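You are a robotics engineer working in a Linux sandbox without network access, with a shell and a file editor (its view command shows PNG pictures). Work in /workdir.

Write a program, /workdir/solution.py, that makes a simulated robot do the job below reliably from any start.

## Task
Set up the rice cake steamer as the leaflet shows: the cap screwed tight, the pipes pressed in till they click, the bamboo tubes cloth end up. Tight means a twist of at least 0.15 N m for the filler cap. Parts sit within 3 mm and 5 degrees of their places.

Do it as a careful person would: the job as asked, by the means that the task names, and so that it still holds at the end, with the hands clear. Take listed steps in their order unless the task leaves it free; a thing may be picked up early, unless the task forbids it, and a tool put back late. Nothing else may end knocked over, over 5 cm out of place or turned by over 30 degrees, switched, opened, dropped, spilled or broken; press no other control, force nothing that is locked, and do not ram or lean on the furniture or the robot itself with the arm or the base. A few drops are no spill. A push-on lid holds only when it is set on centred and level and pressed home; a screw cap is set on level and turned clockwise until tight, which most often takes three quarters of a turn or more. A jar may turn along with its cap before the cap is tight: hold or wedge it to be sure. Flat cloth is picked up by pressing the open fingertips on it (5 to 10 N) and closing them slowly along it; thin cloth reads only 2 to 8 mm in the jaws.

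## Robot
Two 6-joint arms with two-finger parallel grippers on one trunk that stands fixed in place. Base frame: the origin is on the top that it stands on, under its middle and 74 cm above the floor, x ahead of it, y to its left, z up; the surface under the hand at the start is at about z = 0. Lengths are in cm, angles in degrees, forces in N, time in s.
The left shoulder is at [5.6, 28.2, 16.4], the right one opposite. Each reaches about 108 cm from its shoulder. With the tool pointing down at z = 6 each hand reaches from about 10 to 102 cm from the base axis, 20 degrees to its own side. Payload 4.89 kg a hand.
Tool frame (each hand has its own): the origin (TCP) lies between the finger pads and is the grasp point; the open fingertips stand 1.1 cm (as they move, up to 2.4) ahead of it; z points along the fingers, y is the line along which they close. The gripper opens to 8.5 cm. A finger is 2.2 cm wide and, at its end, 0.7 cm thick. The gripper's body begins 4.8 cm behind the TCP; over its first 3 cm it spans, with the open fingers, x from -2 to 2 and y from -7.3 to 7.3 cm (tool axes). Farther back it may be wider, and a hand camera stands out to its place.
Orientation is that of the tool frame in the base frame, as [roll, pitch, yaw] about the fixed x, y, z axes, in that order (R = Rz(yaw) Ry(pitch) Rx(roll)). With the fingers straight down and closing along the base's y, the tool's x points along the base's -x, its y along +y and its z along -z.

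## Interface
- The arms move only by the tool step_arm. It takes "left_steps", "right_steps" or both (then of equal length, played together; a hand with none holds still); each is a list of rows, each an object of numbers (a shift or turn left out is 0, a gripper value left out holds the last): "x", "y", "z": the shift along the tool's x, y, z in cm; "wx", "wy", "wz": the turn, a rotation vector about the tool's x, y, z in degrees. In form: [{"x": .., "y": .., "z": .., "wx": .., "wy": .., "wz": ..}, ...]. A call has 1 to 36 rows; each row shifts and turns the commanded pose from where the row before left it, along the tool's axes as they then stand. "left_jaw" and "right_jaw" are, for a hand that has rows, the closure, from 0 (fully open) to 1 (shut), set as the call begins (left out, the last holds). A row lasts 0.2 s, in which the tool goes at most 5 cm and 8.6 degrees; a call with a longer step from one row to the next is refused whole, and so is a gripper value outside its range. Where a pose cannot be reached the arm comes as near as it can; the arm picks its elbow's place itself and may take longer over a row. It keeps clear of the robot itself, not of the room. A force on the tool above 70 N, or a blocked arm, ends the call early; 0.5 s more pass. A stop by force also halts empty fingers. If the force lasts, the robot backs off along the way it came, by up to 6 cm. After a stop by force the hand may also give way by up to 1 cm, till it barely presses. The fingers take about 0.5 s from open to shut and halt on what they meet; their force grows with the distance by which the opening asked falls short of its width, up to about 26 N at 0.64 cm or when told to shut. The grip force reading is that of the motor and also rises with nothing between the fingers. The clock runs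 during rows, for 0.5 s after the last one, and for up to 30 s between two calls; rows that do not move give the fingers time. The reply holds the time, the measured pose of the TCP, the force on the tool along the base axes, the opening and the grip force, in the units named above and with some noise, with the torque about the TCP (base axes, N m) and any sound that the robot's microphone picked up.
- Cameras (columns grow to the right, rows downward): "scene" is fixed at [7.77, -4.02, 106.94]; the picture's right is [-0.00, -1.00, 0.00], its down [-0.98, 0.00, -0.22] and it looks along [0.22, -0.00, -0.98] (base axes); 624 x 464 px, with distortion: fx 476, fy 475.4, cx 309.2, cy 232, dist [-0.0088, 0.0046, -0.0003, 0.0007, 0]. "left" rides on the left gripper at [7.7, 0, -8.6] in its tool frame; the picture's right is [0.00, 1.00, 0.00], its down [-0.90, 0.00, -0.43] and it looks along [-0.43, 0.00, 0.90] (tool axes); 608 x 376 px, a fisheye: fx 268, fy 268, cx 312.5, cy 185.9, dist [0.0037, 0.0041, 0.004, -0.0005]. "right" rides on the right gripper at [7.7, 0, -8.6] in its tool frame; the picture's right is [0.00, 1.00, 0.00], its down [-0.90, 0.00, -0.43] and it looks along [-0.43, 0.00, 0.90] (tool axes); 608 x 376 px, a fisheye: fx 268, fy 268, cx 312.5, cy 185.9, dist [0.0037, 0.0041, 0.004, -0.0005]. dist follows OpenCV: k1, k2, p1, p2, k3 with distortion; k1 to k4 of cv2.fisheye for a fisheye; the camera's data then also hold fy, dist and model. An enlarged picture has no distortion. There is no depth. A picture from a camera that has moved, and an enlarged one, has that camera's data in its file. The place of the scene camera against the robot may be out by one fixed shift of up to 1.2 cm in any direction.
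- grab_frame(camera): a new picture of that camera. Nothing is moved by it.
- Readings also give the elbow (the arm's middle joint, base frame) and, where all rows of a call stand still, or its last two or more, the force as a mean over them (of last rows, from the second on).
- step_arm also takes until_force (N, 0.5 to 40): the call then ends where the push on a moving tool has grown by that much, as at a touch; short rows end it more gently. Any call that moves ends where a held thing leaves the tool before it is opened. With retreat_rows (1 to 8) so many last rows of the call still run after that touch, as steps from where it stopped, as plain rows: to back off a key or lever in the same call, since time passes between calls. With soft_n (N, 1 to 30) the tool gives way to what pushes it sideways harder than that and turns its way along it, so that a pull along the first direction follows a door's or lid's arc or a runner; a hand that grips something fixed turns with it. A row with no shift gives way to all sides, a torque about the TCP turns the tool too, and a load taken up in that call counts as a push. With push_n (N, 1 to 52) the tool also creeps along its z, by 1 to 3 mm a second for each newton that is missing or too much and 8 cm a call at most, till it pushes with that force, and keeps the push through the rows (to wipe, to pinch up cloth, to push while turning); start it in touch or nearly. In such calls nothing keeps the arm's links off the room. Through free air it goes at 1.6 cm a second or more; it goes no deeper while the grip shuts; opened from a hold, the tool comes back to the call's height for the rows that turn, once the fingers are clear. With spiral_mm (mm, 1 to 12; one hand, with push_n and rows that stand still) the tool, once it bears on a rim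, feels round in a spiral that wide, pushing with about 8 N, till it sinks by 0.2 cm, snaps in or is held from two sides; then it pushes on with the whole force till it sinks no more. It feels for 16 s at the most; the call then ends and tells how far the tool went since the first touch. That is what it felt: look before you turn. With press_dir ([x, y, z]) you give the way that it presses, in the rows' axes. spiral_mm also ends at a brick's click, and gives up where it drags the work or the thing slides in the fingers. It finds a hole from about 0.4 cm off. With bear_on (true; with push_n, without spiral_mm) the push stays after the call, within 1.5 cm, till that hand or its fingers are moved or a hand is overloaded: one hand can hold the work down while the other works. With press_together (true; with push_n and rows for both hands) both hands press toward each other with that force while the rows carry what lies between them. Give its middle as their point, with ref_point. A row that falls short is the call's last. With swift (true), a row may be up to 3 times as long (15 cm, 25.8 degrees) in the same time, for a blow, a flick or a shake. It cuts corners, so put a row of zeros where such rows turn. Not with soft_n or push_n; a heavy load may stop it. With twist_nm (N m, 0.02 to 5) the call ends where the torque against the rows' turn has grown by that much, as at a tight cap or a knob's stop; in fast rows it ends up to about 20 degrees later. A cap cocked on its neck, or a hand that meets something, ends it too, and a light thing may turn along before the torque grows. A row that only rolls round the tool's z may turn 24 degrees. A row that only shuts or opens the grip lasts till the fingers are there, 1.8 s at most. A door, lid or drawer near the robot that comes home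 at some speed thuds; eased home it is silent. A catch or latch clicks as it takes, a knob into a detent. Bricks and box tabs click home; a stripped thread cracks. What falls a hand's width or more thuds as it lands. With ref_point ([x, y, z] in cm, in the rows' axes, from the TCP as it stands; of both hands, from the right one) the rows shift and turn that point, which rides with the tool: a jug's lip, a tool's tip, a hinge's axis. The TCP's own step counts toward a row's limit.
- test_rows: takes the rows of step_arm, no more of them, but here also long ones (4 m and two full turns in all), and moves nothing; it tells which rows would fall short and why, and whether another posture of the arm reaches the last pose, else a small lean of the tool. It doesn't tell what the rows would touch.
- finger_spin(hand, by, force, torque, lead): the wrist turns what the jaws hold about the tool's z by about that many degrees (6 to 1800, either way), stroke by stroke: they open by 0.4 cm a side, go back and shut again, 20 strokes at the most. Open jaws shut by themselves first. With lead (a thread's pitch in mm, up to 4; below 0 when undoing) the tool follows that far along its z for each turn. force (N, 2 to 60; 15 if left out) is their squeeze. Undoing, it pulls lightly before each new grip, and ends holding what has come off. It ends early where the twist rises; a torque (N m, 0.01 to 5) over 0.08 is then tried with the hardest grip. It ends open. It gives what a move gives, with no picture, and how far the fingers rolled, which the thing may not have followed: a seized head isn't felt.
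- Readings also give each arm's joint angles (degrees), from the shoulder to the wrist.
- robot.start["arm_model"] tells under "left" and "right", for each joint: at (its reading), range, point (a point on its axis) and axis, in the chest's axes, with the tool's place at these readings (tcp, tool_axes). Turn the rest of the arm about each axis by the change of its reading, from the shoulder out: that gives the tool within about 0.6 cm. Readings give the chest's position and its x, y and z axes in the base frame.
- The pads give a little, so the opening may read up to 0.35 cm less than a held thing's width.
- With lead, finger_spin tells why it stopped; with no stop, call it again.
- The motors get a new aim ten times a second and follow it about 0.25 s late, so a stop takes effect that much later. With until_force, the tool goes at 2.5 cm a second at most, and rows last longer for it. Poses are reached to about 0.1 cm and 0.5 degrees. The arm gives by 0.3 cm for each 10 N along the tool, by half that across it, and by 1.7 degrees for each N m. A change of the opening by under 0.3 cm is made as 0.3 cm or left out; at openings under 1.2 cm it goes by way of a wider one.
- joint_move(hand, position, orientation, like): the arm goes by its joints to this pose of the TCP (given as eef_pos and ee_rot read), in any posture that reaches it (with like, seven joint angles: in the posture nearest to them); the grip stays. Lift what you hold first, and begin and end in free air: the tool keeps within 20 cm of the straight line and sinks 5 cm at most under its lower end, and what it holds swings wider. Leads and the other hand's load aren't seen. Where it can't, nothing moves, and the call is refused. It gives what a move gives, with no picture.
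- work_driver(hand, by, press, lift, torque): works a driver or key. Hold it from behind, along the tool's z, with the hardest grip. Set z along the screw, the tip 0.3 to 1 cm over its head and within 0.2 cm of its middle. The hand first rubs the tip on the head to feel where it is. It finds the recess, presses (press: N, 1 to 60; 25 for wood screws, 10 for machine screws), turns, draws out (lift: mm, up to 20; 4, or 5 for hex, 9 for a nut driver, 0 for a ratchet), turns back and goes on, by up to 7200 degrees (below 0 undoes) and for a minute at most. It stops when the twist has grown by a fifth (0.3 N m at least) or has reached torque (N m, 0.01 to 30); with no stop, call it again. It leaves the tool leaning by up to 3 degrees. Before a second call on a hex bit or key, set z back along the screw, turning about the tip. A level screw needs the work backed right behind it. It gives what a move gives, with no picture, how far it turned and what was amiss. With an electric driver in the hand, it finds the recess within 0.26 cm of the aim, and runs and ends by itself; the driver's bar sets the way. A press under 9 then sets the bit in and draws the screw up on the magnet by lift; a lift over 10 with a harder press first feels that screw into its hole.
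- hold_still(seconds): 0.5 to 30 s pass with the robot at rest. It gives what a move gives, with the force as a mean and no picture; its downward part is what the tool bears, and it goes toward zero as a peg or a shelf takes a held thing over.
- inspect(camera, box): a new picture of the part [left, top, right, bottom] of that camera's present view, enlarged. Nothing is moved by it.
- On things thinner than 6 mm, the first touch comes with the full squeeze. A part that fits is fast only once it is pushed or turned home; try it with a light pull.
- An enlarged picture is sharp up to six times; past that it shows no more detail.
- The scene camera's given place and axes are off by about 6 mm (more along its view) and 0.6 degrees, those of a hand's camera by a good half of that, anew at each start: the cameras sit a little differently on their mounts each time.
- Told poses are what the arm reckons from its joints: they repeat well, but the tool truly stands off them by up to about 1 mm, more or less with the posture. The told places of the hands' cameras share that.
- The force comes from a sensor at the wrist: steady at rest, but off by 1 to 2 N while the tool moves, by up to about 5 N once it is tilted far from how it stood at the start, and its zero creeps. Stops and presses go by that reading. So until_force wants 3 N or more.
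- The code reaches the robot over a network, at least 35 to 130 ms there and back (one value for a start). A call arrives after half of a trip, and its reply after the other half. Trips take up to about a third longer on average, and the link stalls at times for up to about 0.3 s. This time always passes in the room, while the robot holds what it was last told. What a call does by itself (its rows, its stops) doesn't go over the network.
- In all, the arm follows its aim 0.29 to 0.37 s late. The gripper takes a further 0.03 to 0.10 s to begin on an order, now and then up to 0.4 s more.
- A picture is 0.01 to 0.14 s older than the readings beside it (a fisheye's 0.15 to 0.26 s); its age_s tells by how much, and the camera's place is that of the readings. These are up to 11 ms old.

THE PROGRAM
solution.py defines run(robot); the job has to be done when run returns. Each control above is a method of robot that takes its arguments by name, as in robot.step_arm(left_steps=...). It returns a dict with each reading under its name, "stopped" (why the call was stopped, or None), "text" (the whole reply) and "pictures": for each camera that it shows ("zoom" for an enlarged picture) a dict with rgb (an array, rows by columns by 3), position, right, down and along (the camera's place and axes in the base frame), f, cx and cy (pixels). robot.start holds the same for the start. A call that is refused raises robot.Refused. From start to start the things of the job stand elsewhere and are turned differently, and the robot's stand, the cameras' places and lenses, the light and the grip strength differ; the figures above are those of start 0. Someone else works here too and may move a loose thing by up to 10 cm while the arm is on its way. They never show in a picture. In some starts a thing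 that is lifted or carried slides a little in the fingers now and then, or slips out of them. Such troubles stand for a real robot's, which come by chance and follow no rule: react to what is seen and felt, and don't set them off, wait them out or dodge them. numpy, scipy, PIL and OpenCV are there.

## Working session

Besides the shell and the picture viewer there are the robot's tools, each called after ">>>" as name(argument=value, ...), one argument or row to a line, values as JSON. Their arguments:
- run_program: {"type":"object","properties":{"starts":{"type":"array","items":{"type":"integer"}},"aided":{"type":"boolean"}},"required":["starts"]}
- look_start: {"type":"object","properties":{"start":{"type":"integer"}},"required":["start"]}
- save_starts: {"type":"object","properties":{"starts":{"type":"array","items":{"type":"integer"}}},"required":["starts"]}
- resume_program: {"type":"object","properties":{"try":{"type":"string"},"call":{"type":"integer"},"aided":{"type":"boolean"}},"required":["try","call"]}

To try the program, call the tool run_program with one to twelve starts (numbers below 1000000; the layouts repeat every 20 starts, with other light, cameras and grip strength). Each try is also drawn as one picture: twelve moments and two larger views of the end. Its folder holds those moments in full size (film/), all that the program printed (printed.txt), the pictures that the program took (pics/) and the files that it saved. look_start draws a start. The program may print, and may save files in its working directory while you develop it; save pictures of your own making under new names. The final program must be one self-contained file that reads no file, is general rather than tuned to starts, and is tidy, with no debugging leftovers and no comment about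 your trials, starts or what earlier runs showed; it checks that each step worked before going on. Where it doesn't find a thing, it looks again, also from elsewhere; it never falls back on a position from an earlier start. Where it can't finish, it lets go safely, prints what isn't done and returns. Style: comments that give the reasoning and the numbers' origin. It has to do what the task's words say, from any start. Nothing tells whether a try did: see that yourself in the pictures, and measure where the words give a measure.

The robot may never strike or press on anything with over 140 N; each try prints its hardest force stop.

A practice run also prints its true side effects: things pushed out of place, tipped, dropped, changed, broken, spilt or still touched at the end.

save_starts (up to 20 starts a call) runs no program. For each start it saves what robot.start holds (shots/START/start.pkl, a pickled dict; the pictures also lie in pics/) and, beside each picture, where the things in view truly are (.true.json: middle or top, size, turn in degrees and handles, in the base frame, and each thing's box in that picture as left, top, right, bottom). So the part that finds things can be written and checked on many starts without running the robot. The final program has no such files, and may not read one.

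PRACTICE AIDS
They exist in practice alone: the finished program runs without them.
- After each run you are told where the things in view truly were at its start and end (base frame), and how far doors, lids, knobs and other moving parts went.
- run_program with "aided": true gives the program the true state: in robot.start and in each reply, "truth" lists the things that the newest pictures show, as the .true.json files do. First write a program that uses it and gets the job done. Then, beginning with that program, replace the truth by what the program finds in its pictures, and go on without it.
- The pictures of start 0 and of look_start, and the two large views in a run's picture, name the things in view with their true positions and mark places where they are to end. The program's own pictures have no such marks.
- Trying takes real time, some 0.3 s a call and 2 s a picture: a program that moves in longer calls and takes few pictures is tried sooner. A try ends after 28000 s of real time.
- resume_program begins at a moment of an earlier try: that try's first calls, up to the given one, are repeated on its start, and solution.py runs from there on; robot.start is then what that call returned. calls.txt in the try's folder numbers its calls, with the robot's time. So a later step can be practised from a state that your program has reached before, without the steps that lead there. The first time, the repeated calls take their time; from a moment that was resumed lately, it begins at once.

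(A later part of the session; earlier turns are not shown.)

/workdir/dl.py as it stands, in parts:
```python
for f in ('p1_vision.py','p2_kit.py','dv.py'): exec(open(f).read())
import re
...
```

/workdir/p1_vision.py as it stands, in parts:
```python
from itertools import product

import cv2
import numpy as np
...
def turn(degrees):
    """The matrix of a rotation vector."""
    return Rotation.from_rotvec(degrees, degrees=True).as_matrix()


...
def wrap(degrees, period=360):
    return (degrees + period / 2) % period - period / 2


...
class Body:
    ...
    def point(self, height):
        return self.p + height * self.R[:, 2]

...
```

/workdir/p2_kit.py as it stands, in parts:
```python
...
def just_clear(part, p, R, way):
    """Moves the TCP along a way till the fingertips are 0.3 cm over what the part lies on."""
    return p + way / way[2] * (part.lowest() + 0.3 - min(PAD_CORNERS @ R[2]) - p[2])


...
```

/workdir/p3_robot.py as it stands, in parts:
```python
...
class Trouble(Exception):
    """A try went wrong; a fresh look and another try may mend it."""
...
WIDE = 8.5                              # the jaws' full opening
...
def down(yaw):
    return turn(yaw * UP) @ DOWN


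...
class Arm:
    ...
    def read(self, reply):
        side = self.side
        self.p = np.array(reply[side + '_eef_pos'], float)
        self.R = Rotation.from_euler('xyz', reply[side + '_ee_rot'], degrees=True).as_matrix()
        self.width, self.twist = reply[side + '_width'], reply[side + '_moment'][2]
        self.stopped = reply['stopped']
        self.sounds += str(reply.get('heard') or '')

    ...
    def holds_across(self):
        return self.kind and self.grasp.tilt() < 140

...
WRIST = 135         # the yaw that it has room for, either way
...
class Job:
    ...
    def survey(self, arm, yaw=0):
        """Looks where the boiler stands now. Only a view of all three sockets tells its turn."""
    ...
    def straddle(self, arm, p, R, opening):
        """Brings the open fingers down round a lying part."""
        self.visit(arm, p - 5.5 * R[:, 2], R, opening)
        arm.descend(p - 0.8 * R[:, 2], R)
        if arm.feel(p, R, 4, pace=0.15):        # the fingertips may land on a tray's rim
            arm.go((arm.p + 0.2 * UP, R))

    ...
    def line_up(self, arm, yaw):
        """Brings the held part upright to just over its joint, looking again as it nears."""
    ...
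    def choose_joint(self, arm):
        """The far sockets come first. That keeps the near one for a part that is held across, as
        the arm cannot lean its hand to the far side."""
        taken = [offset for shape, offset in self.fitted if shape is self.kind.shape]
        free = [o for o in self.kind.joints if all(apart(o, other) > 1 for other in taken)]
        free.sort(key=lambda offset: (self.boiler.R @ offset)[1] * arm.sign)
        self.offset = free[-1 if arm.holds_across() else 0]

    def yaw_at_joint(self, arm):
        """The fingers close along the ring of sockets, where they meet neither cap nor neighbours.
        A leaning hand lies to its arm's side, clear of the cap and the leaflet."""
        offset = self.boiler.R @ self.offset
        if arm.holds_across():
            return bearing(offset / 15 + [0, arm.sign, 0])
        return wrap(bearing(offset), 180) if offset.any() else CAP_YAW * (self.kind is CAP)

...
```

```bash
cd /workdir && cat p2_kit.py
```

```text
# ---------------------------------------------------------------------------------------------
# The kit, as measured from close pictures.

LID_Z, NECK_Z, SOCKET_Z, SOCKET_RING = 8.6, 10.9, 9.7, 6.0
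LID = Shape([(9.0, 0), (9.0, 0.3), (9.15, 7.8), (8.73, LID_Z)], plain=[(9.0, 0), (9.0, 0.3)])
NECK = Shape([(1.59, LID_Z), (1.59, 10.8)], [(1.27, LID_Z), (1.27, 10.8)], plain=[(1.27, LID_Z)])
SOCKET = Shape([(1.1, LID_Z), (1.1, SOCKET_Z)], [(0.65, LID_Z), (0.72, SOCKET_Z)],
               plain=[(0.65, LID_Z)])
CENTRE = np.zeros(3)
SOCKETS = [SOCKET_RING * heading(a) for a in (0, 120, 240)]
BARE_BOILER = [(LID, CENTRE), (NECK, CENTRE)] + [(SOCKET, offset) for offset in SOCKETS]
TRAY_Z = 0.4


def just_clear(part, p, R, way):
    """Moves the TCP along a way till the fingertips are 0.3 cm over what the part lies on."""
    return p + way / way[2] * (part.lowest() + 0.3 - min(PAD_CORNERS @ R[2]) - p[2])


class Kind:
    """A kind of part. Heights on the part count from its foot.
    hue: ranges of log(red/green) and log(blue/green) of its coloured stretch, which lies at mark;
    grip: the height of the TCP on it, and width: what the jaws then read;
    joints: where on the lid such parts belong;
    entry, seat: the z of its foot where it meets the boiler's side of the joint, and when home;
    lying: the tilts at which it can lie on its side, the usual one first."""

    def __init__(self, name, shape, hue, mark, grip, width, joints, entry, seat, lying):
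        self.name, self.shape, self.hue, self.mark = name, shape, np.array(hue), mark
        self.grip, self.width, self.lying = grip, width, lying
        self.joints, self.entry, self.seat = joints, entry, seat

    def body(self, p, R=LEVEL):
        return Body([(self.shape, CENTRE)], p, R)

    def resting(self, place, R):
        """The part turned by R, resting at the height of this place with its mark over it."""
        body = self.body(CENTRE, R)
        return body.moved(place - at_height(body.point(self.mark), body.lowest()))

    def across(self, part, R):
        """The place of the TCP, turned by R, for a hold on a lying part in which the pads reach as
        far toward its foot as in a hold from above."""
        axis = part.R[:, 2]
        p = part.point(self.grip - FINGERTIPS - min(PAD_CORNERS @ R.T @ axis))
        return just_clear(part, p, R, UP - axis[2] * axis)

    def coloured(self, colours):
        hue = colours[..., [0, 2]] - colours[..., [1]]
        return ((hue > self.hue[:, 0]) & (hue < self.hue[:, 1])).all(-1)


# Each grip has the fingertips just clear of a flange or the table, for the longest hold.
SIEVE = Kind('sieve', Shape([(1.0, 0), (1.2, 0.22), (1.2, 1.999), (1.54, 2.0), (1.54, 2.2),
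                             (0.6, 2.201), (0.6, 3.3), (0.5, 3.4)], plain=[(1.0, 0), (1.2, 1.999)]),
             hue=[(-0.17, 0.2), (-0.22, 0.2)], mark=2.2, grip=4.82, width=1.2,
             joints=[CENTRE], entry=NECK_Z, seat=8.85, lying=[80, 131])
CAP = Kind('cap', Shape([(2.05, 0), (2.05, 2.75), (1.97, 3.35)]),
           hue=[(0.45, 3), (-0.4, 0.4)], mark=2.4, grip=2.9, width=4.05,
           joints=[CENTRE], entry=12.3, seat=9.9, lying=[90])
PIPE = Kind('pipe', Shape([(0.6, 0), (0.6, 1.1), (1.43, 1.101), (1.43, 1.5), (0.85, 1.501),
                           (0.85, 4.9), (0.66, 5.1)], marks=[(0.49, 5.1)], plain=[(0.6, 0), (0.6, 1.1)]),
            hue=[(0.15, 0.9), (-3, -0.55)], mark=2.4, grip=4.1, width=1.7,
            joints=SOCKETS, entry=SOCKET_Z, seat=8.6, lying=[100])
TUBE = Kind('tube', Shape([(1.35, 0), (1.35, 5.7), (1.57, 5.9), (1.57, 10.8), (1.35, 11.0),
                           (1.35, 11.95)], [(0.92, 0), (0.92, 12.0)], plain=[(0.92, 0), (1.35, 5.7)]),
            hue=[(0.08, 1.2), (0.12, 1.5)], mark=8.7, grip=9.5, width=3.1,
            joints=SOCKETS, entry=13.7, seat=10.2, lying=[90])
KINDS = (SIEVE, CAP, PIPE, TUBE)


# ---------------------------------------------------------------------------------------------
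# Finding things

TABLE = np.moveaxis(np.mgrid[8:62:0.3, -70:70:0.3, 2.5:3][..., 0], 0, -1)   # at the parts' height


def patches(view, kind):
    """Spots at which a patch of this kind's colour stands out from what is
    round it, the most striking first."""
    colours = view.colours(TABLE)
    around = cv2.medianBlur((colours * 45).astype(np.uint8), 27) / 45
    change = colours - around
    shade = change.mean(-1)
    striking = np.linalg.norm(change - shade[..., None], axis=-1) + 0.15 * np.maximum(shade, 0)
    weight = ndimage.gaussian_filter(np.minimum(striking, 0.2) * kind.coloured(colours), 3)
    peaks = (weight == ndimage.maximum_filter(weight, 9)) & (weight > 0.015)
    return TABLE[peaks][np.argsort(-weight[peaks])]


def guesses(view, kind):
    """Places at which parts of this kind may stand, the likeliest first and one to a place."""
    found = []
    for ray in patches(view, kind)[:40] - view.eye:
        mark = view.eye + ray * (TRAY_Z + kind.mark - view.eye[2]) / ray[2]
        found.append(search([view], [kind.body(at_height(mark, TRAY_Z))], grid(1.6, 0.2), 0.15))
    found.sort(key=lambda body: -body.score)
    return [b for i, b in enumerate(found) if all(apart(b.p, other.p) > 2 for other in found[:i])]


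def pin_down(view, guess, reach):
    """A part near the guess and turned as it is, fitted in a close picture."""
    rough = search([view], [guess], grid(reach, 0.12), 0.1)
    return fit([view], rough, (0.3, 0.3, 0.08, 0.5, 0.5, 1))[0]


def pin_down_fallen(views, kind, place, shifts):
    """A part near this place that may stand, lean on a rim or lie in any direction. Highlights
    can pass for the edges of a shiny part, but not in pictures from several sides at once."""
    groups = [[CENTRE] + [16 * heading(a) for a in range(0, 360, 45)]]
    groups += [[tilt * heading(a) for a in range(0, 360, 6)] for tilt in kind.lying]
    nudges = np.vstack([grid(0.2, 0.1) + z * UP for z in np.arange(-0.4, 0.9, 0.2)])
    found = []
    for tips in groups:
        rough = [search(views, [kind.resting(place, turn(tip))], shifts, 0.07) for tip in tips]
        for guess in sorted(rough, key=lambda body: -body.score)[:2 + len(tips) // 30]:
            poses = [guess.turned(turn(guess.R @ tip), kind.mark) for tip in grid(8, 4)]
            guess = search(views, poses, nudges, 0.06)
            guess = fit(views, guess, (0.3, 0.3, 0.3, 4, 4, 4), pivot=kind.mark)[0]
            found.append(borne_out(views, guess))
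    return best(found)


def pin_down_boiler(view, guess, reach, turns):
    """The boiler near the guess, shifted by up to reach and turned by one of the turns."""
    rough = search([view], [guess.moved(R=turn(a * UP)) for a in turns], grid(reach, 0.15), 0.1)
    return fit([view], rough, (0.3, 0.3, 0.1, 0.2, 0.2, 1.5), pivot=LID_Z)[0]
```

```bash
cd /workdir && head -c 29000 p3_robot.py
```

```text
# ---------------------------------------------------------------------------------------------
# The arms

class Trouble(Exception):
    """A try went wrong; a fresh look and another try may mend it."""


DOWN = np.diag([-1.0, 1.0, -1.0])       # fingers down, closing along y, camera toward the robot
WIDE = 8.5                              # the jaws' full opening
STILL = [{}] * 2                        # the arm trails its aim, and a picture is 0.26 s old


def down(yaw):
    return turn(yaw * UP) @ DOWN


def yaw_of(R):
    return bearing(-R[:, 0])


class Arm:
    """One arm with its camera and what it holds."""

    def __init__(self, robot, side, rest, lookouts):
        self.robot, self.side, self.rest, self.lookouts = robot, side, rest, lookouts
        self.sign = 1 if side == 'left' else -1
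        self.mount = np.zeros(6)
        self.kind = self.grasp = None           # the held part's kind, and its pose in the tool
        self.spot = None                        # a clear place on its tray
        self.sounds = ''
        self.read(robot.start)
        self.lens = robot.start['pictures'][side]
        self.lens_tool = self.p, self.R

    def call(self, control, **arguments):
        try:
            return getattr(self.robot, control)(**arguments)
        except self.robot.Refused as refusal:
            raise Trouble(f'{control} was refused ({refusal})') from refusal

    def read(self, reply):
        side = self.side
        self.p = np.array(reply[side + '_eef_pos'], float)
        self.R = Rotation.from_euler('xyz', reply[side + '_ee_rot'], degrees=True).as_matrix()
        self.width, self.twist = reply[side + '_width'], reply[side + '_moment'][2]
        self.stopped = reply['stopped']
        self.sounds += str(reply.get('heard') or '')

    # -- moving

    def step(self, rows, opening=None, **options):
        """Plays rows, 36 to a call, and notices when the held part is gone."""
        if opening is not None:
            options[self.side + '_jaw'] = float(np.clip(1 - opening / WIDE, 0, 1))
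        for first in range(0, len(rows), 36):
            options[self.side + '_steps'] = rows[first:first + 36]
            self.read(self.call('step_arm', **options))
            if self.stopped:
                break
        if self.kind and self.width < self.kind.width / 2:
            name, self.kind = self.kind.name, None
            raise Trouble(f'the {name} slipped out of the fingers')

    def rows_through(self, poses, pace):
        """Rows along straight lines. The angles are blended, not the shortest turn taken, so that
        the wrist never passes through its back, where its joint ends."""
        rows, p, R = [], self.p, self.R
        for goal, facing in poses:
            start, end = Rotation.from_matrix([R @ DOWN, facing @ DOWN]).as_euler('xyz', True)
            count = int(max(np.linalg.norm(goal - p) / pace, np.abs(end - start).sum() / 8)) + 1
            shift = (goal - p) / count
            for angles in np.linspace(start, end, count + 1)[1:]:
                after = Rotation.from_euler('xyz', angles, degrees=True).as_matrix() @ DOWN
                values = map(float, [*R.T @ shift, *turn_between(R, after)])
                rows.append(dict(zip(('x', 'y', 'z', 'wx', 'wy', 'wz'), values)))
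                R = after
            p = goal
        return rows

    def go(self, *poses, opening=None, pace=3.0):
        """Moves through free air, and makes sure that it arrived."""
        goal, facing = poses[-1]
        for _ in range(2):
            self.step(self.rows_through(poses, pace) + STILL, opening)
            if self.stopped:
                self.step(STILL)
                break
            if max(np.linalg.norm(self.p - goal) / 0.5,
                   np.linalg.norm(turn_between(self.R, facing)) / 3) < 1:
                return
            poses = poses[-1:]
        raise Trouble(f'the {self.side} hand fell short of {np.round(goal)}')

    def go_exactly(self, p, R):
        """Poses are reached to about 0.1 cm and half a degree. What that leaves over at the held
        part's foot is read and made up for by shifts alone, as each turn brings a new error."""
        self.descend(p, R)
        foot = self.grasp.p if self.kind else CENTRE
        for _ in range(3):
            left_over = p + R @ foot - self.p - self.R @ foot
            if apart(left_over, CENTRE) < 0.05:
                return
            self.go((self.p + 0.7 * left_over * [1, 1, 0], self.R))

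    def feel(self, p, R, force, pace=0.45):
        """Moves to a pose unless it meets something; tells whether it did."""
        self.step(self.rows_through([(p, R)], pace), until_force=force)
        met = bool(self.stopped)
        self.step(STILL)
        return met

    def descend(self, p, R):
        """Moves where the way should be free, but things are near."""
        if self.feel(p, R, 6):
            raise Trouble(f'something was in the way of the {self.side} hand')

    def held_back(self):
        """Whether the held part withstands a pull. It is slow and light: the boiler weighs 8 N."""
        return self.feel(self.p + 0.8 * UP, self.R, 4, pace=0.1)

    def travel(self, p, R, height, opening=None):
        """Up to a safe height, across, and down."""
        height = max(height, p[2])
        rise = (at_height(self.p, max(height, self.p[2])), self.R)
        self.go(rise, (at_height(p, height), R), opening=opening)
        if height > p[2]:
            self.descend(p, R)

    def press(self, force, rows=({},) * 4, **options):
        """Pushes straight down while the rows run."""
        self.step(list(rows), push_n=force, press_dir=(self.R.T @ -UP).tolist(), **options)

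    def sink(self, force, lowest):
        """Pushes till the hand goes no deeper, or is lower than any seat would let it."""
        for _ in range(8):
            before = self.p[2]
            self.press(force)
            if before - self.p[2] < 0.06 or self.p[2] < lowest:
                return

    # -- holding

    def jaws(self, opening):
        self.step([{}] * 4, opening)

    def take(self, kind, part):
        self.kind = kind
        self.grasp = kind.body((part.p - self.p) @ self.R, self.R.T @ part.R)

    def shut_on(self, kind, part):
        self.jaws(0)
        if abs(self.width - kind.width) > 0.35:
            raise Trouble(f'the jaws read {self.width} cm, which is not the {kind.name}')
        self.take(kind, part)
        # The jaws centre it and square it.
        axis = self.grasp.R[:, 2]
        self.grasp = kind.body(self.grasp.p * [1, 0, 1], swing(axis, axis * [1, 0, 1]) @ self.grasp.R)

    def let_go(self):
        self.kind = None
        self.jaws(self.width + 1.4)

    def holds_across(self):
        return self.kind and self.grasp.tilt() < 140

    def held(self):
        return self.kind.body(self.p + self.R @ self.grasp.p, self.R @ self.grasp.R)

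    def pose_for(self, foot, yaw):
        """The tool pose that has the held part upright with its foot at this point."""
        R = down(yaw)
        R = swing(R @ self.grasp.R[:, 2], UP) @ R
        return foot - R @ self.grasp.p, R

    # -- looking

    def view_of(self, picture):
        return View(picture, self.mount, [Gripper(self.p, self.R, self.width)])

    def frame(self):
        return self.view_of(self.call('grab_frame', camera=self.side)['pictures'][self.side])

    def zoom(self, *bodies, margin):
        """An enlarged picture of the place of these bodies, with a margin in cm."""
        p, R = self.lens_tool
        carried = self.R @ R.T
        lens = {**self.lens, 'position': self.p + carried @ (self.lens['position'] - p),
                **{k: carried @ self.lens[k] for k in ('right', 'down', 'along')}}
        view = View(lens, self.mount)
        pts = np.vstack([body.edges(view.eye)[0] for body in bodies])
        uv, pad = view.project(pts), margin * view.scale(pts.mean(0))
        size = np.array(view.rgb.shape[1::-1])
        low = np.clip(uv.min(0) - pad, 0, size - 60)
        high = np.clip(uv.max(0) + pad, low + 60, size)
        reply = self.call('inspect', camera=self.side, box=[int(v) for v in (*low, *high)])
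        return self.view_of(reply['pictures']['zoom'])


# ---------------------------------------------------------------------------------------------
# The job

SURE = 0.4          # a clear view of a thing scores 0.5 to 0.8, chance 0.35 at the most
LIKELY = 0.3        # enough for a thing that is expected there and half hidden by the fingers
TRIES = 6
ACROSS = 65         # between the hand and a part that it took up lying
LEAFLET = 18        # its foot is 18 to 23 cm beyond the boiler's middle; it is 42 wide and leans back
NEAREST = 28        # at a smaller x the hand would pass too close to its arm's base
WRIST = 135         # the yaw that it has room for, either way
CAP_YAW = 85        # from here the wrist has 200 degrees of clockwise travel
HEIGHT_DOUBT = np.linspace(-1.2, 1.2, 7)[:, None] * UP      # of a camera not yet calibrated


class Job:
    def __init__(self, robot):
        # Each arm rests out of the other's way; its lookouts lie high over its side of the table.
        self.left = Arm(robot, 'left', (30, 45, 38), [
            (33, 22, 36), (35, 38, 31), (30, 6, 34), (42, 22, 38), (26, 25, 31)])
        self.right = Arm(robot, 'right', (30, -48, 38), [
            (33, -35, 36), (35, -20, 33), (30, -48, 33), (42, -35, 38), (27, -33, 33)])
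        self.boiler = None
        self.fitted = []            # the pieces that have been put on the boiler
        self.loose = []             # parts last seen standing about
        self.kind = self.offset = None      # the part in work, and where on the lid it belongs;
        self.origin = None          # the tool pose in which it was picked up;
        self.at_joint = False       # whether the hand has it in its joint;
        self.fastened = False       # whether it has been pushed or screwed home there

    def safe_height(self, arm):
        """A TCP height at which fingers and load clear the kit by 2 cm."""
        top = max([TRAY_Z + TUBE.shape.height] + [o[2] + s.height for s, o in self.fitted])
        return top + 2 + max(np.linalg.norm(arm.grasp.p) if arm.kind else 0, FINGERTIPS)

    def visit(self, arm, p, R, opening=None):
        arm.travel(np.array(p, float), R, self.safe_height(arm), opening)

    def park(self, arm):
        self.visit(arm, arm.rest, DOWN, WIDE)

    # -- the boiler

    def note_boiler(self, found):
        """It stands on the table, so only its place and its turn are kept."""
        R = turn(bearing(found.R[:, 0]) * UP)
        self.boiler = Body(BARE_BOILER + self.fitted, at_height(found.p, 0), R)

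    def seated(self, boiler=None):
        """The part in work as it is to sit."""
        boiler = boiler or self.boiler
        return self.kind.body(boiler.p + boiler.R @ at_height(self.offset, self.kind.seat))

    def boiler_view(self, arm, yaw=0, height=21, aside=(0, 0), margin=2):
        """A picture of the whole lid from this height above it, past the fingers."""
        R = down(yaw)
        z = max(LID_Z + height, self.safe_height(arm))
        self.visit(arm, at_height(self.boiler.p + R @ [*aside, 0], z), R, None if arm.kind else WIDE)
        view = arm.zoom(self.boiler, margin=margin)
        view.screens += [arm.held()] if arm.kind else []
        view.screens += [self.seated()] if self.kind else []        # it may be there by now
        return view

    def find_boiler(self, arm):
        """Seeks the lid's rim all over the table, then tries each turn of the three sockets."""
        rim = Body([(Shape([LID.rims[-1]]), CENTRE)], CENTRE)
        places = TABLE[::2, ::2].reshape(-1, 3) * [1, 1, 0]
        earlier = self.boiler or rim
        for lookout in sorted(arm.lookouts, key=lambda p: abs(p[1])):
            self.visit(arm, at_height(lookout, max(lookout[2], self.safe_height(arm))), DOWN)
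            view = arm.frame()
            pts, tangents = rim.edges(view.eye)
            place = places[view.support(pts[::2] + places[:, None], tangents[::2], 0.3).argmax()]
            self.note_boiler(earlier.moved(place - earlier.p))
            view = self.boiler_view(arm, aside=(-4, 0))
            lid = search([view], [rim.moved(place + z) for z in HEIGHT_DOUBT], grid(2.1, 0.15), 0.1)
            found = pin_down_boiler(view, self.boiler.moved(lid.p - place), 0.3, range(-60, 60, 2))
            if found.score > SURE:
                return self.note_boiler(found)
        raise Trouble('the boiler is not to be seen')

    def calibrate(self, arm):
        """The camera sits up to 1 cm off its told place, more than the joints forgive. Seen with
        the wrist turned three ways, the boiler only stays put for the right mount."""
        self.find_boiler(arm)
        views, seeds = [], []
        for yaw, height, aside in ((0, 18, (-4, 0)), (-75, 13, (-4, 3)), (75, 13, (-4, -3))):
            view = self.boiler_view(arm, yaw, height, aside, margin=1.5)
            rough = search([view], [self.boiler.moved(z) for z in HEIGHT_DOUBT], grid(2.1, 0.15), 0.1)
            views.append(view)
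            seeds.append(fit([view], rough, (0.5, 0.5, 0.5, 0.5, 0.5, 2), pivot=LID_Z)[0])
        found, mount = fit(views, self.boiler, (1, 1, 0, 0, 0, 5), seeds=seeds,
                           mount_play=(0.3, 0.3, 0.5, 0.4, 0.4, 0.4))
        if min(borne_out([view], found).score for view in views) < SURE + 0.04:
            raise Trouble('the pictures of the boiler disagree')
        arm.mount = mount
        self.note_boiler(found)

    def survey(self, arm, yaw=0):
        """Looks where the boiler stands now. Only a view of all three sockets tells its turn."""
        for _ in range(2):
            view = self.boiler_view(arm, yaw)
            found = pin_down_boiler(view, self.boiler, 0.9, range(-14, 15, 2))
            if found.score > SURE:
                return self.note_boiler(found)
            self.find_boiler(arm)
        raise Trouble('the boiler cannot be made out')

    # -- picking up

    def lookout_view(self, arm, lookout):
        self.visit(arm, lookout, DOWN, WIDE)
        view = arm.frame()
        view.screens.append(self.boiler)
        return view

    def find_standing(self, arm, kind):
        """A guess only counts once a close picture bears it out."""
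        for lookout in arm.lookouts:
            view = self.lookout_view(arm, lookout)
            seen = {k: [g for g in guesses(view, k) if apart(g.p, self.boiler.p) > 10] for k in KINDS}
            self.loose = [g for k in KINDS for g in seen[k] if g.score > LIKELY]
            for guess in seen[kind][:5]:
                part = pin_down(arm.zoom(guess, margin=2.5), guess, 1.5)
                if part.score > SURE + 0.05:
                    return part
        return None

    def find_near(self, arm, kind, place, shifts):
        """A part that has come to rest in any way at one of these shifts from the place."""
        extent = circle(shifts.max() + 0.7 * kind.shape.height, place + 1.5 * UP)
        x = max(min(place[0], self.boiler.p[0] + LEAFLET - 4), NEAREST)
        over = (x, place[1], max(place[2] + 17, self.safe_height(arm)))
        views = []
        for yaw in (-70, 70, 0):
            self.visit(arm, over, down(yaw), WIDE)
            views.append(arm.zoom(extent, margin=0))
        part = pin_down_fallen(views, kind, place, shifts)
        rests = part.lowest() > place[2] - 0.6
        return part if rests and part.score > LIKELY + 0.03 else None

    def find_on_lid(self, arm, kind):
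        """The neck and the sockets are left out, as their rims look like a part's flange."""
        shifts = grid(LID.radius, 0.2)
        for shape, offset in BARE_BOILER[1:]:
            away = np.linalg.norm(shifts - self.boiler.R @ offset, axis=1)
            shifts = shifts[away > shape.radius + 0.8]
        return self.find_near(arm, kind, at_height(self.boiler.p, LID_Z), shifts)

    def find_fallen(self, arm, kind):
        """Visits the patches of the part's colour round the boiler and on this arm's side."""
        visited = []
        for lookout in arm.lookouts:
            view = self.lookout_view(arm, lookout)
            spots = patches(view, kind)
            x, y, _ = spots.T
            ours = (x < self.boiler.p[0] + LEAFLET + 3) & ((y - self.boiler.p[1]) * arm.sign > -12)
            for spot in spots[view.shows(spots) & ours & (np.abs(y) < 50)][:10]:
                if all(apart(spot, seen) > 2 for seen in visited):
                    visited.append(spot)
                    part = self.find_near(arm, kind, at_height(spot, TRAY_Z / 2), grid(2.4, 0.15))
                    if part:
                        return part
        return None

    def crowding(self, part, p, R, opening):
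        """How much of the other things comes within 0, 0.5, 1 and 1.5 cm of the hand at a pose."""
        handles = circle(12.1, at_height(self.boiler.p, 7.3))       # on any side
        things = [self.boiler, handles] + [b for b in self.loose if apart(b.p, part.p) > 2]
        leaflet = [(LEAFLET + z / 2, y, z) for y in range(-21, 22) for z in range(27)]
        pts = np.vstack([thing.edges(p)[0] for thing in things] + [self.boiler.p + leaflet])
        counts = []
        for margin in (0, 0.5, 1.0, 1.5):
            near = pts + margin * np.array([heading(a) for a in range(0, 360, 45)])[:, None]
            camera = (np.abs((near - p) @ R - [7.7, 0, -14]) < [4, 4, 8.5]).all(-1)
            counts.append((Gripper(p, R, opening).contains(near) | camera).sum())
        return counts

    def check_again(self, arm, kind, part):
        view = arm.zoom(part, margin=1.2)
        view.screens.append(self.boiler)
        found = pin_down(view, part, 0.8)
        if found.score < LIKELY:
            raise Trouble(f'the {kind.name} is no longer where it was')
        return found

    def grip(self, arm, kind, part, yaws):
        """Takes hold of a part from above. It is looked at from over it and again between the
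        open fingers, as it may be moved at any time till they shut."""
        opening = 2 * kind.shape.radius + 1.8
        holds = [swing(UP, part.R[:, 2]) @ down(yaw) for yaw in yaws]
        holds.sort(key=lambda R: round(abs(R[2, 1]), 1))        # fingertips level, if it leans
        R = min(holds, key=lambda R: self.crowding(part, part.point(kind.grip), R, opening))
        over = kind.shape.height + FINGERTIPS + 1.5
        self.visit(arm, part.point(over), R, opening)
        part = self.check_again(arm, kind, part)
        arm.go((part.point(over), R), pace=1.0)
        arm.descend(part.point(kind.grip), R)
        part = self.check_again(arm, kind, part)
        if np.linalg.norm(arm.p - part.point(kind.grip)) > 0.12:
            arm.descend(part.point(kind.grip), R)
        arm.shut_on(kind, part)

    def straddle(self, arm, p, R, opening):
        """Brings the open fingers down round a lying part."""
        self.visit(arm, p - 5.5 * R[:, 2], R, opening)
        arm.descend(p - 0.8 * R[:, 2], R)
        if arm.feel(p, R, 4, pace=0.15):        # the fingertips may land on a tray's rim
            arm.go((arm.p + 0.2 * UP, R))

    def lay_out(self, arm, kind, part):
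        """Moves a lying part to the clear spot, with its top away from the boiler. It is pinched
        by its sides or by its ends, whichever leaves the hand more room. If it lies tipped, the
        hand leans by half of that to take it and by the other half to lay it flat."""
        top, length = bearing(part.R[:, 2]), kind.shape.height
        tipped = (part.tilt() - kind.lying[0]) * heading(top + 90)
        pinches, leans = [(kind.mark, top + a, 2 * kind.shape.radius) for a in (0, 180)], [0]
        if np.linalg.norm(tipped) < 15:
            pinches += [(length / 2, top + a, length) for a in (-90, 90)]
            leans += [32]                       # to reach under the boiler's handles
        holds = []
        for lean, (height, yaw, width) in product(leans, pinches):
            R = turn(tipped / 2) @ down(yaw) @ turn([0, lean, 0])
            if abs(wrap(yaw)) < WRIST and width + 1.4 < WIDE:
                holds.append((just_clear(part, part.point(height), R, R[:, 2]), R, width + 1.4))
        self.straddle(arm, *min(holds, key=lambda hold: self.crowding(part, *hold)))
        arm.jaws(0)
        arm.take(kind, part)
        if arm.held_back():
            arm.let_go()
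            raise Trouble(f'what the jaws hold is no loose {kind.name}')
        yaw = np.clip(wrap(yaw_of(arm.R) + 90 * arm.sign - top), -WRIST, WRIST)
        spin = turn((yaw - yaw_of(arm.R)) * UP) @ turn(-tipped)
        spot = at_height(arm.lookouts[0] if arm.spot is None else arm.spot, TRAY_Z)
        p = kind.resting(spot, spin @ part.R).p + spin @ (arm.p - part.p)
        try:
            self.visit(arm, p + UP, spin @ arm.R)
        finally:                                # this hold is no good for fitting it
            arm.feel(at_height(arm.p, p[2] - 0.6), arm.R, 4, pace=0.15)
            arm.let_go()
        part = self.find_near(arm, kind, spot, grid(2.4, 0.15))
        if not part:
            raise Trouble(f'the {kind.name} has rolled away')
        return part

    def pick(self, arm, kind):
        part = self.origin and self.find_on_lid(arm, kind)      # if it was lost on the way
        for find in (self.find_standing, self.find_fallen, self.find_on_lid):
            part = part or find(arm, kind)
        if not part:
            raise Trouble(f'no loose {kind.name} is to be seen')
        if part.tilt() > 45:
            part = self.lay_out(arm, kind, part)
        if part.tilt() > 45:
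            # With the camera on the side of its top, and the hand leaning that way, both are
            # clear of the lid once the part is upright.
            top = bearing(part.R[:, 2])
            R = turn((part.tilt() - ACROSS) * heading(top + 90)) @ down(top + 180)
            self.straddle(arm, kind.across(part, R), R, kind.width + 1.5)
            arm.shut_on(kind, part)
        else:
            self.grip(arm, kind, part, (0, 20, -20, 40, -40, 60, -60, 80, -80))
        self.origin = arm.p, arm.R
        if arm.spot is None:                            # where the first part stood, or by its peg
            arm.spot = max(part.p[0] + 8 * (kind is TUBE), NEAREST), part.p[1]
        arm.go((arm.p + 2.5 * UP, arm.R), pace=0.8)     # gently out of its collar or off its peg

    def put_back(self, arm):
        """Sets down what the hand holds where it was picked up."""
        p, R = self.origin
        self.visit(arm, p + 4 * UP, R)
        arm.feel(p, R, 4)
        arm.let_go()

    # -- putting on

    def look_at_held(self, arm):
        """Finds how the part lies in the fingers now. Between flat pads it can only slide in
        their plane and turn about the line along which they close."""
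        kind, part = arm.kind, arm.held()
        view = arm.zoom(part, part.moved(-1.5 * UP), margin=0.8)
        view.screens.append(self.boiler)
        pinch = min(kind.grip, kind.shape.height - 0.5)
        slides = 0.07 * np.array([(x, 0, z) for x in range(-7, 8) for z in range(-20, 50)]) @ arm.R.T
        found = fit([view], part, (0.04, 0.06, 0.15, 0.3, 0.7, 0), arm.R, pinch)[0]
        for turns, doubtful in (((0, -2, 2, -4, 4), 0.65), (np.r_[-30:-5:3, 6:31:3], 0.42)):
            if found.score < doubtful:
                tipped = [part.moved(R=turn(a * arm.R[:, 1])) for a in turns]
                tipped = [b.moved(part.point(pinch) - b.point(pinch)) for b in tipped]
                rough = search([view], tipped, slides, 0.05)
                other = fit([view], rough, (0.08, 0.06, 0.15, 0.3, 1.5, 0), arm.R, pinch)[0]
                if other.evidence > found.evidence + 0.12 * abs(found.evidence):
                    found = other
        if found.score < LIKELY:
            raise Trouble(f'the {kind.name} cannot be made out in the fingers')
        arm.take(kind, found)
        view.screens[-1] = found
        return view

    def compare(self, arm):
        """How far the held part's foot is from its seat. Both come from the same camera at the
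        same moment, so what errors the camera and the arm have left drop out."""
        close = self.look_at_held(arm)
        if arm.holds_across():      # the leaning hand hides the lid, so the last survey must do
            return arm.held().p - self.seated().p
        view = arm.zoom(self.boiler, margin=0.8)
        view.screens.append(arm.held())
        rough = search([view], [self.boiler], grid(0.7, 0.1), 0.08)
        boiler = fit([view, close], rough, (0.2, 0.2, 0.08, 0.2, 0.2, 0.7), pivot=LID_Z)[0]
        if boiler.score < LIKELY:
            raise Trouble('the boiler is not where it was')
        return arm.held().p - self.seated(boiler).p

    def line_up(self, arm, yaw):
        """Brings the held part upright to just over its joint, looking again as it nears."""
        kind, seat = arm.kind, self.seated().p

        def over(gap):
            return arm.pose_for(seat + (kind.entry - kind.seat + gap) * UP, yaw)

        self.visit(arm, *over(4))
        for look in range(5):
            miss = self.compare(arm)
            seat = arm.held().p - miss
            if look and apart(miss, CENTRE) < 0.3 and arm.held().tilt() < 2:
                return arm.go_exactly(*over(0.45))
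            arm.descend(*over(1.6))
        raise Trouble(f'the {kind.name} would not line up')

    def lower(self, arm, within):
        """Lowers the part till its foot is within so much of the seat. If a rim holds it up,
        the hand feels round for the way in."""
        home = arm.p + (arm.kind.seat - arm.held().p[2]) * UP
        arm.feel(home, arm.R, 4)
        arm.sink(6, home[2] - 0.6)
        miss = self.compare(arm)
        if miss[2] > within and apart(miss, CENTRE) < 0.5:
            arm.press(8, spiral_mm=2.5)
            miss = self.compare(arm)
        if miss[2] > within or apart(miss, CENTRE) > 0.7 or arm.held().tilt() > 5:
            raise Trouble(f'the {arm.kind.name} did not go in')

    @staticmethod
    def regrip(arm, part, yaw):
        """Takes a new hold of a part that stands in its joint."""
        kind = arm.kind
        arm.let_go()
        arm.go((at_height(arm.p, max(arm.p[2], part.p[2] + kind.grip + 0.2)), down(yaw)))
        arm.go_exactly(part.point(kind.grip), down(yaw))
        arm.shut_on(kind, part)

    @staticmethod
    def click_home(arm):
        """Push fits take up to 30 N. Without a click, a light pull tells whether it holds."""
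        for force in (22, 34):
            if 'snap' not in arm.sounds:
                arm.press(force, [{}] * 6)
        if 'snap' not in arm.sounds and not arm.held_back():
            raise Trouble('the pipe did not click home')

    def screw_tight(self, arm):
        """Turns the cap in strokes till the twist rises, then by small steps to twice the twist
        asked for. Pressing with 12 N keeps the boiler from turning along up to 0.45 N m; a much
        harder push would drive the cap up between the pads."""
        rising = False
        for _ in range(9):
            start, twists = arm.held().p, []
            if not rising:
                arm.press(10, [{'wz': 8.0}] * 25, twist_nm=0.1)
                rising = bool(arm.stopped)
            while rising and len(twists) < 13 and sum(t > 0.28 for t in twists) < 2:
                arm.press(12, [{'wz': 1.5}] * 2 + [{}] * 3)
                twists.append(arm.twist)
            if sum(t > 0.21 for t in twists) >= 2:
                return
            rising = sum(t > 0.1 for t in twists[-3:]) >= 2
            # An offset of the hand runs round in a stroke, so the axis is the mean of both ends;
            # the thread's pitch of 3 mm has drawn the cap down.
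            foot = at_height((start + arm.held().p) / 2, max(CAP.seat, start[2] - 0.17))
            self.regrip(arm, CAP.body(foot), CAP_YAW)
        raise Trouble('the cap does not come tight')

    def examine(self, arm):
        """The part at the joint, if there is one, and whether it sits right. In a single picture
        the empty joint's rims can pass for it, so more are added while anything is amiss."""
        views = []
        for yaw in (0, -50, 50):
            self.survey(arm, yaw)
            seated = self.seated()
            views.append(arm.zoom(seated, margin=2))
            views[-1].screens.append(self.boiler)
            heights = np.arange(0, self.kind.entry - self.kind.seat + 0.3, 0.2)
            rough = search(views, [seated.moved(z * UP) for z in heights], grid(0.5, 0.1), 0.08)
            part = borne_out(views, fit(views, rough, (0.2, 0.2, 0.2, 2, 2, 0))[0])
            if part.score > SURE + 0.06 and part.tilt() < 4.5:
                if np.linalg.norm(part.p - seated.p) < 0.3:
                    return part, True
        return part if part.score > SURE else None, False

    def choose_joint(self, arm):
        """The far sockets come first
```

```bash
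cd /workdir && tail -c +29001 p3_robot.py
```

```text
. That keeps the near one for a part that is held across, as
        the arm cannot lean its hand to the far side."""
        taken = [offset for shape, offset in self.fitted if shape is self.kind.shape]
        free = [o for o in self.kind.joints if all(apart(o, other) > 1 for other in taken)]
        free.sort(key=lambda offset: (self.boiler.R @ offset)[1] * arm.sign)
        self.offset = free[-1 if arm.holds_across() else 0]

    def yaw_at_joint(self, arm):
        """The fingers close along the ring of sockets, where they meet neither cap nor neighbours.
        A leaning hand lies to its arm's side, clear of the cap and the leaflet."""
        offset = self.boiler.R @ self.offset
        if arm.holds_across():
            return bearing(offset / 15 + [0, arm.sign, 0])
        return wrap(bearing(offset), 180) if offset.any() else CAP_YAW * (self.kind is CAP)

    def put_on(self, arm):
        """Brings the held part into its joint, fastens it and takes the hand away."""
        kind = self.kind
        if not self.at_joint:
            arm.sounds, self.fastened = '', False
            self.choose_joint(arm)
            self.line_up(arm, self.yaw_at_joint(arm))
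            self.at_joint = True
        # The cap starts its thread 0.7 cm above its seat; a pipe rests on its catch.
        self.lower(arm, {CAP: 1.0, PIPE: 0.6}.get(kind, 0.22))
        # A part that is held across, or has slid to the fingertips, first needs a new hold.
        if not arm.holds_across() and arm.grasp.p[2] < kind.grip + 0.7:
            if kind is CAP:
                self.screw_tight(arm)
            if kind is PIPE:
                self.click_home(arm)
            self.fastened = True
        arm.let_go()
        arm.go((at_height(arm.p, kind.seat + kind.shape.height + FINGERTIPS + 1), arm.R), pace=1.0)

    def install(self, arm, kind):
        """Works on one part, from wherever an earlier try has left it, till it sits right."""
        if not self.origin:
            self.kind = kind
            self.choose_joint(arm)
        if arm.holds_across():      # it may have swung round in the fingers
            self.put_back(arm)
        if arm.kind:
            self.survey(arm)
        for _ in range(4):
            if self.origin and not arm.kind:
                part, right = self.examine(arm)
                if right and (self.fastened or kind in (SIEVE, TUBE)):
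                    self.fitted.append((kind.shape, at_height(self.offset, kind.seat)))
                    self.origin, self.at_joint, self.fastened = None, False, False
                    return self.note_boiler(self.boiler)
                if part:
                    self.grip(arm, kind, part, [self.yaw_at_joint(arm)])
                self.at_joint = bool(part) and (right or arm.held_back())
            if not arm.kind:
                self.pick(arm, kind)
            self.put_on(arm)
        raise Trouble(f'the {kind.name} does not sit right')

    # -- the whole

    def back_off(self, arm):
        """Straight up. A part that is fast in its joint is let go, or the boiler would come too."""
        if arm.kind and self.at_joint:
            self.at_joint = arm.held_back()
            if self.at_joint:
                arm.let_go()
        if not arm.kind:
            arm.jaws(max(arm.width + 1, 3))
        arm.go((at_height(arm.p, max(arm.p[2], self.safe_height(arm))), arm.R), pace=1.0)

    def attempt(self, action, arm, *details):
        """Tries a step till it works."""
        for tried in range(TRIES):
            try:
                if tried:
                    self.back_off(arm)
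                return action(arm, *details)
            except Trouble as trouble:
                if tried == TRIES - 1:
                    raise
                print(f'{trouble}; trying again')

    def withdraw(self, arm):
        self.back_off(arm)
        if arm.kind:
            self.put_back(arm)
        self.park(arm)


def run(robot):
    job = Job(robot)
    left, right = job.left, job.right
    # The leaflet's order. Each arm fetches the parts from the tray on its own side.
    steps = [(left, SIEVE), (left, CAP)] + [(left, PIPE)] * 3 + [(right, TUBE)] * 3
    arm = right
    try:
        for arm in (left, right):
            job.attempt(job.park, arm)
        job.attempt(job.calibrate, right)
        job.attempt(job.park, right)
        arm = left
        job.attempt(job.calibrate, left)
        while steps:
            if steps[0][0] is not arm:
                job.attempt(job.park, arm)
            arm = steps[0][0]
            job.attempt(job.install, *steps[0])
            steps.pop(0)
        print('The steamer is set up.')
    except Trouble as trouble:
        print(f'Stopping: {trouble}. Not fitted:', ', '.join(kind.name for _, kind in steps))
    try:
        job.attempt(job.withdraw, arm)
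    except Trouble as trouble:
        print(f'The hand could not be taken clear: {trouble}')
```

```bash
cd /workdir && python3 - <<'EOF'
import re
s=open('p3_robot.py').read()
old=s[s.index("        pinches, leans = [(kind.mark"):s.index("        self.straddle(arm, *min(holds")]
new='''        pinches = [(kind.mark, top + a, 2 * kind.shape.radius) for a in (0, 180)]
        if np.linalg.norm(tipped) < 15:
            pinches += [(length / 2, top + a, length) for a in (-90, 90)]
        holds = []
        for height, yaw, width in pinches:
            R = turn(tipped / 2) @ down(yaw)
            if abs(wrap(yaw)) < WRIST and width + 1.4 < WIDE:
                holds.append((just_clear(part, part.point(height), R, R[:, 2]), R, width + 1.4))
'''
s=s.replace(old,new)
old='''            raise Trouble(f'something was in the way of the {self.side} hand')
'''
new=old+'''        if np.linalg.norm(self.p - p) > 1:
            raise Trouble(f'the {self.side} hand fell short of {np.round(p)}')
'''
s=s.replace(old,new)
old='''            self.choose_joint(arm)
            self.line_up(arm, self.yaw_at_joint(arm))
'''
new='''            if arm.holds_across():      # the leaning hand will hide the lid
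                self.survey(arm)
            self.choose_joint(arm)
            self.line_up(arm, self.yaw_at_joint(arm))
'''
assert old in s
s=s.replace(old,new)
open('p3_robot.py','w').write(s)
s=open('p1_vision.py').read()
s=s.replace("from itertools import product\n\n","")
open('p1_vision.py','w').write(s)
EOF
cat ex12.py; cat devtail.py; cat st.py; awk 'length>100{print FILENAME": "FNR": "length}' p1_vision.py p2_kit.py p3_robot.py
```

```text
import random
DROP = 'sieve'
_job_run = _run
class _Done(Exception): pass
def _run(robot):
    rng = random.Random(int(robot.start['pictures']['scene']['rgb'].sum()) + 1)
    lu, ins, state = Job.line_up, Job.install, {'done': False, 'n': rng.randrange(3)}
    many = DROP in ('pipe', 'tube')
    def line_up(self, arm, yaw):
        kind = self.kind
        if kind.name == DROP and not state['done'] and (not many or sum(sh is kind.shape for sh, _ in self.fitted) >= state['n']):
            state['done'] = True
            p, R = arm.pose_for(self.seated().p + (kind.entry - kind.seat + 4) * UP, yaw)
            h = max(self.safe_height(arm), p[2])
            rows = arm.rows_through([(at_height(arm.p, h), arm.R), (at_height(p, h), R)], 3.0)
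            k = rng.randrange(2, len(rows))
            arm.step(rows[:k] + [{'x': rng.uniform(-1.5, 1.5), 'y': rng.uniform(-1.5, 1.5), 'wy': rng.uniform(-6, 6)}])
            arm.kind = None; arm.step(rows[k:] + STILL, kind.width + 0.6); robot.hold_still(seconds=2); arm.kind = kind
            _log('DROP', kind.name, k, len(rows)); arm.jaws(0)
        return lu(self, arm, yaw)
    def install(self, arm, kind):
        ins(self, arm, kind)
        if kind.name == DROP and sum(sh is kind.shape for sh, _ in self.fitted) == (3 if many else 1): raise _Done
    Job.line_up, Job.install = line_up, install
    try: _job_run(robot)
    except _Done: print('done')


# ---- development only
import functools, traceback, json, sys
_REC = []
np.set_printoptions(precision=2, suppress=True, linewidth=250)
_LOG = open('log.txt', 'w'); _T = {'truth': [], 'n': 0, 't': 0}
_NM = {'sieve': 'filler sieve', 'cap': 'filler cap', 'pipe': 'steam pipe', 'tube': 'bamboo tube'}
def _log(*a): _LOG.write(f"[{_T['n']}] " + ' '.join(map(str, a)) + '\n'); _LOG.flush()
def _tr(body):
    if not _T['truth']: return ''
    if len(body.pieces) > 1:
        t = [t for t in _T['truth'] if t['name'] == 'tin boiler']
        return f"err {body.p - at_height(t[0]['centre'], 0)} yawerr {wrap(bearing(body.R[:, 0]) - t[0]['yaw'] - 90, 120):.1f} tyaw {t[0]['yaw']}" if t else 'no truth'
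    k = [k for k in KINDS if k.shape is body.pieces[0][0]][0]; c = body.point(k.shape.height / 2)
    t = sorted([t for t in _T['truth'] if t['name'] == _NM[k.name]], key=lambda t: np.linalg.norm(c - t['centre']))
    return f"{k.name} err {c - t[0]['centre']} ttilt {t[0]['tilt']} tfoot {t[0]['foot_top_z'][0]} tyaw {t[0]['yaw']}" if t else k.name + ' no truth'
def _b(b): return f"p {b.p} tilt {b.tilt():.1f} sc {b.score:.2f} ev {b.evidence:.0f} {_tr(b)}"
class _Robot:
    def __init__(s, r): s.r = r; s.start = r.start; s.Refused = r.Refused; _T['truth'] = r.start.get('truth')
    def __getattr__(s, name):
        f = getattr(s.r, name)
        def g(**k):
            out = f(**k); _T['n'] += 1
            if out.get('truth'): _T['truth'] = out['truth']
            if name == 'step_arm':
                side = 'left' if 'left_steps' in k else 'right'
                extra = [l[:70] for l in out['text'].split('\n') if not l.startswith(('left', 'right', 'chest', 't:', 'The picture', 'truth'))]
                o = {a: b for a, b in k.items() if 'steps' not in a and a != 'press_dir'}
                _log('   step', side[0], len(k[side + '_steps']), o, out[side + '_eef_pos'], out[side + '_ee_rot'], 'F', out[side + '_ft_force'], 'Mz', out[side + '_moment'][2], 'w', out[side + '_width'], out[side + '_grasp_force'], extra or '')
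            return out
        return g
def _wrapm(cls, name, fmt):
    f = getattr(cls, name) if cls else globals()[name]
    @functools.wraps(f)
    def g(*a, **k):
        try: out = f(*a, **k)
        except Trouble as t: _log('TROUBLE in', name, t); raise
        _log(name, fmt(out, *a)); return out
    if cls: setattr(cls, name, g)
    else: globals()[name] = g
_fit = fit
def fit(views, body, *a, **k):
    out = _fit(views, body, *a, **k); _T['last'] = out[0]
    if len(body.pieces) == 1:
        v = views[0]; g = v.screens[0]; kd = [q.name for q in KINDS if q.shape is body.pieces[0][0]][0]
        _REC.append(dict(n=v.n, kind=kd, caller=sys._getframe(1).f_code.co_name, mount=v.mount.tolist(), gp=g.p.tolist(), gR=g.R.tolist(), gw=g.width, p=out[0].p.tolist(), R=out[0].R.tolist(), score=float(out[0].score),
                         truth=[t for t in _T['truth'] or [] if t['name'] in (_NM[kd], 'tin boiler')]))
    _log('  fit', len(views), sys._getframe(1).f_code.co_name, f'from sc {body.score:.2f}', _b(out[0])); return out
_vo = Arm.view_of
def _view_of(self, pic):
    v = _vo(self, pic); v.n = _T['n']; v.mount = self.mount.copy(); return v
Arm.view_of = _view_of
_wrapm(Job, 'calibrate', lambda o, j, arm: arm.mount)
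for _n in ('find_standing', 'find_near'): _wrapm(Job, _n, lambda o, *a: (_b(o) if o else None, a[3:4]))
_wrapm(Job, 'pick', lambda o, j, arm, *a: f'{arm.kind.name} grasp {arm.grasp.p} {arm.grasp.R[:, 2]}')
_wrapm(Job, 'look_at_held', lambda o, j, arm, *a: f'{arm.kind.name} grasp {arm.grasp.p} axis {np.degrees(arm.grasp.R[:2, 2])} {_b(o.screens[-1])}')
_wrapm(Job, 'compare', lambda o, j, arm, *a: f'{arm.kind.name} {o}')
_wrapm(Job, 'examine', lambda o, j, arm: f'{j.kind.name} right {o[1]} {_b(o[0]) if o[0] else None}')
_wrapm(Job, 'survey', lambda o, j, *a: _b(_T['last']))
_wrapm(Job, 'back_off', lambda o, j, *a: j.at_joint)
_wrapm(Job, 'install', lambda o, j, arm, k, *a: k.name + ' OK')
_run = run
def run(robot):
    try: _run(_Robot(robot))
    except Exception: _log(traceback.format_exc()); raise
    finally: json.dump(_REC, open('rec.json', 'w'))
import glob,re,sys,collections,numpy as np
S=collections.defaultdict(list)
for pat in sys.argv[1:]:
  for f in sorted(glob.glob(f'runs/{pat}*/log.txt')):
    out=[];g0=None;ok=0;tw=[];kind='sieve';F=0
    for l in open(f):
        n=l.split()[0]
        m=re.match(r'\[(\d+)\] (pick|look_at_held) (\w+) grasp \[([^\]]*)\]',l)
        if m:
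            g=[float(x) for x in m.group(4).split()]
            if m.group(2)!='pick' and g0 and max(abs(g[2]-g0[2]),abs(g[0]-g0[0]))>0.3: out.append(f'{n}{m.group(3)} dz {g[2]-g0[2]:.1f} dx {g[0]-g0[0]:.1f}')
            g0=g
        if 'TROUBLE in' in l and (not out or not out[-1].startswith(n+'!')): out.append(n+'!'+' '.join(l.split()[4:])[:45])
        if 'spiral' in l: out.append(n+'spiral')
        if 'Traceback' in l: out.append('CRASH')
        if re.search(r'install \w+ OK',l): ok+=1
        if "'push_n': 12" in l: tw.append(float(re.search(r'Mz (\S+)',l).group(1)))
        if "'push_n': 34" in l: out.append(n+'34N')
        if 'right False' in l: out.append(n+'notright')
        m=re.search(r'F \[([^\]]*)\]',l)
        if m: F=max(F,np.linalg.norm([float(x) for x in m.group(1).split(',')]))
        m=re.match(r'\[\d+\] +(fit \d \w+|survey|look_at_held|find|examine) .* sc ([\d.]+) ev \S+ (\w+ )?err \[([^\]]*)\]',l)
        if m and m.group(1) not in('fit 1 look_at_held','fit 1 examine','fit 1 pin_down_boiler'): S[m.group(1),(m.group(3) or '').strip()].append([float(m.group(2))]+[float(x) for x in m.group(4).split()])
    print(f.split('/')[1],'ok',ok,'twist',max(tw or [0]),'F',round(F),out)
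if len(S) and __import__('os').environ.get('V'):
  for k,v in sorted(S.items()):
    v=np.array(v); print(k,len(v),'score',np.percentile(v[:,0],[0,5,50]).round(2),'err med',np.median(v[:,1:],0).round(2),'p95',np.percentile(abs(v[:,1:]-np.median(v[:,1:],0)),95,axis=0).round(2))
p1_vision.py: 236: 101
p2_kit.py: 64: 105
p2_kit.py: 68: 102
p3_robot.py: 161: 102
p3_robot.py: 210: 102
p3_robot.py: 259: 101
p3_robot.py: 290: 102
p3_robot.py: 322: 102
p3_robot.py: 484: 101
```

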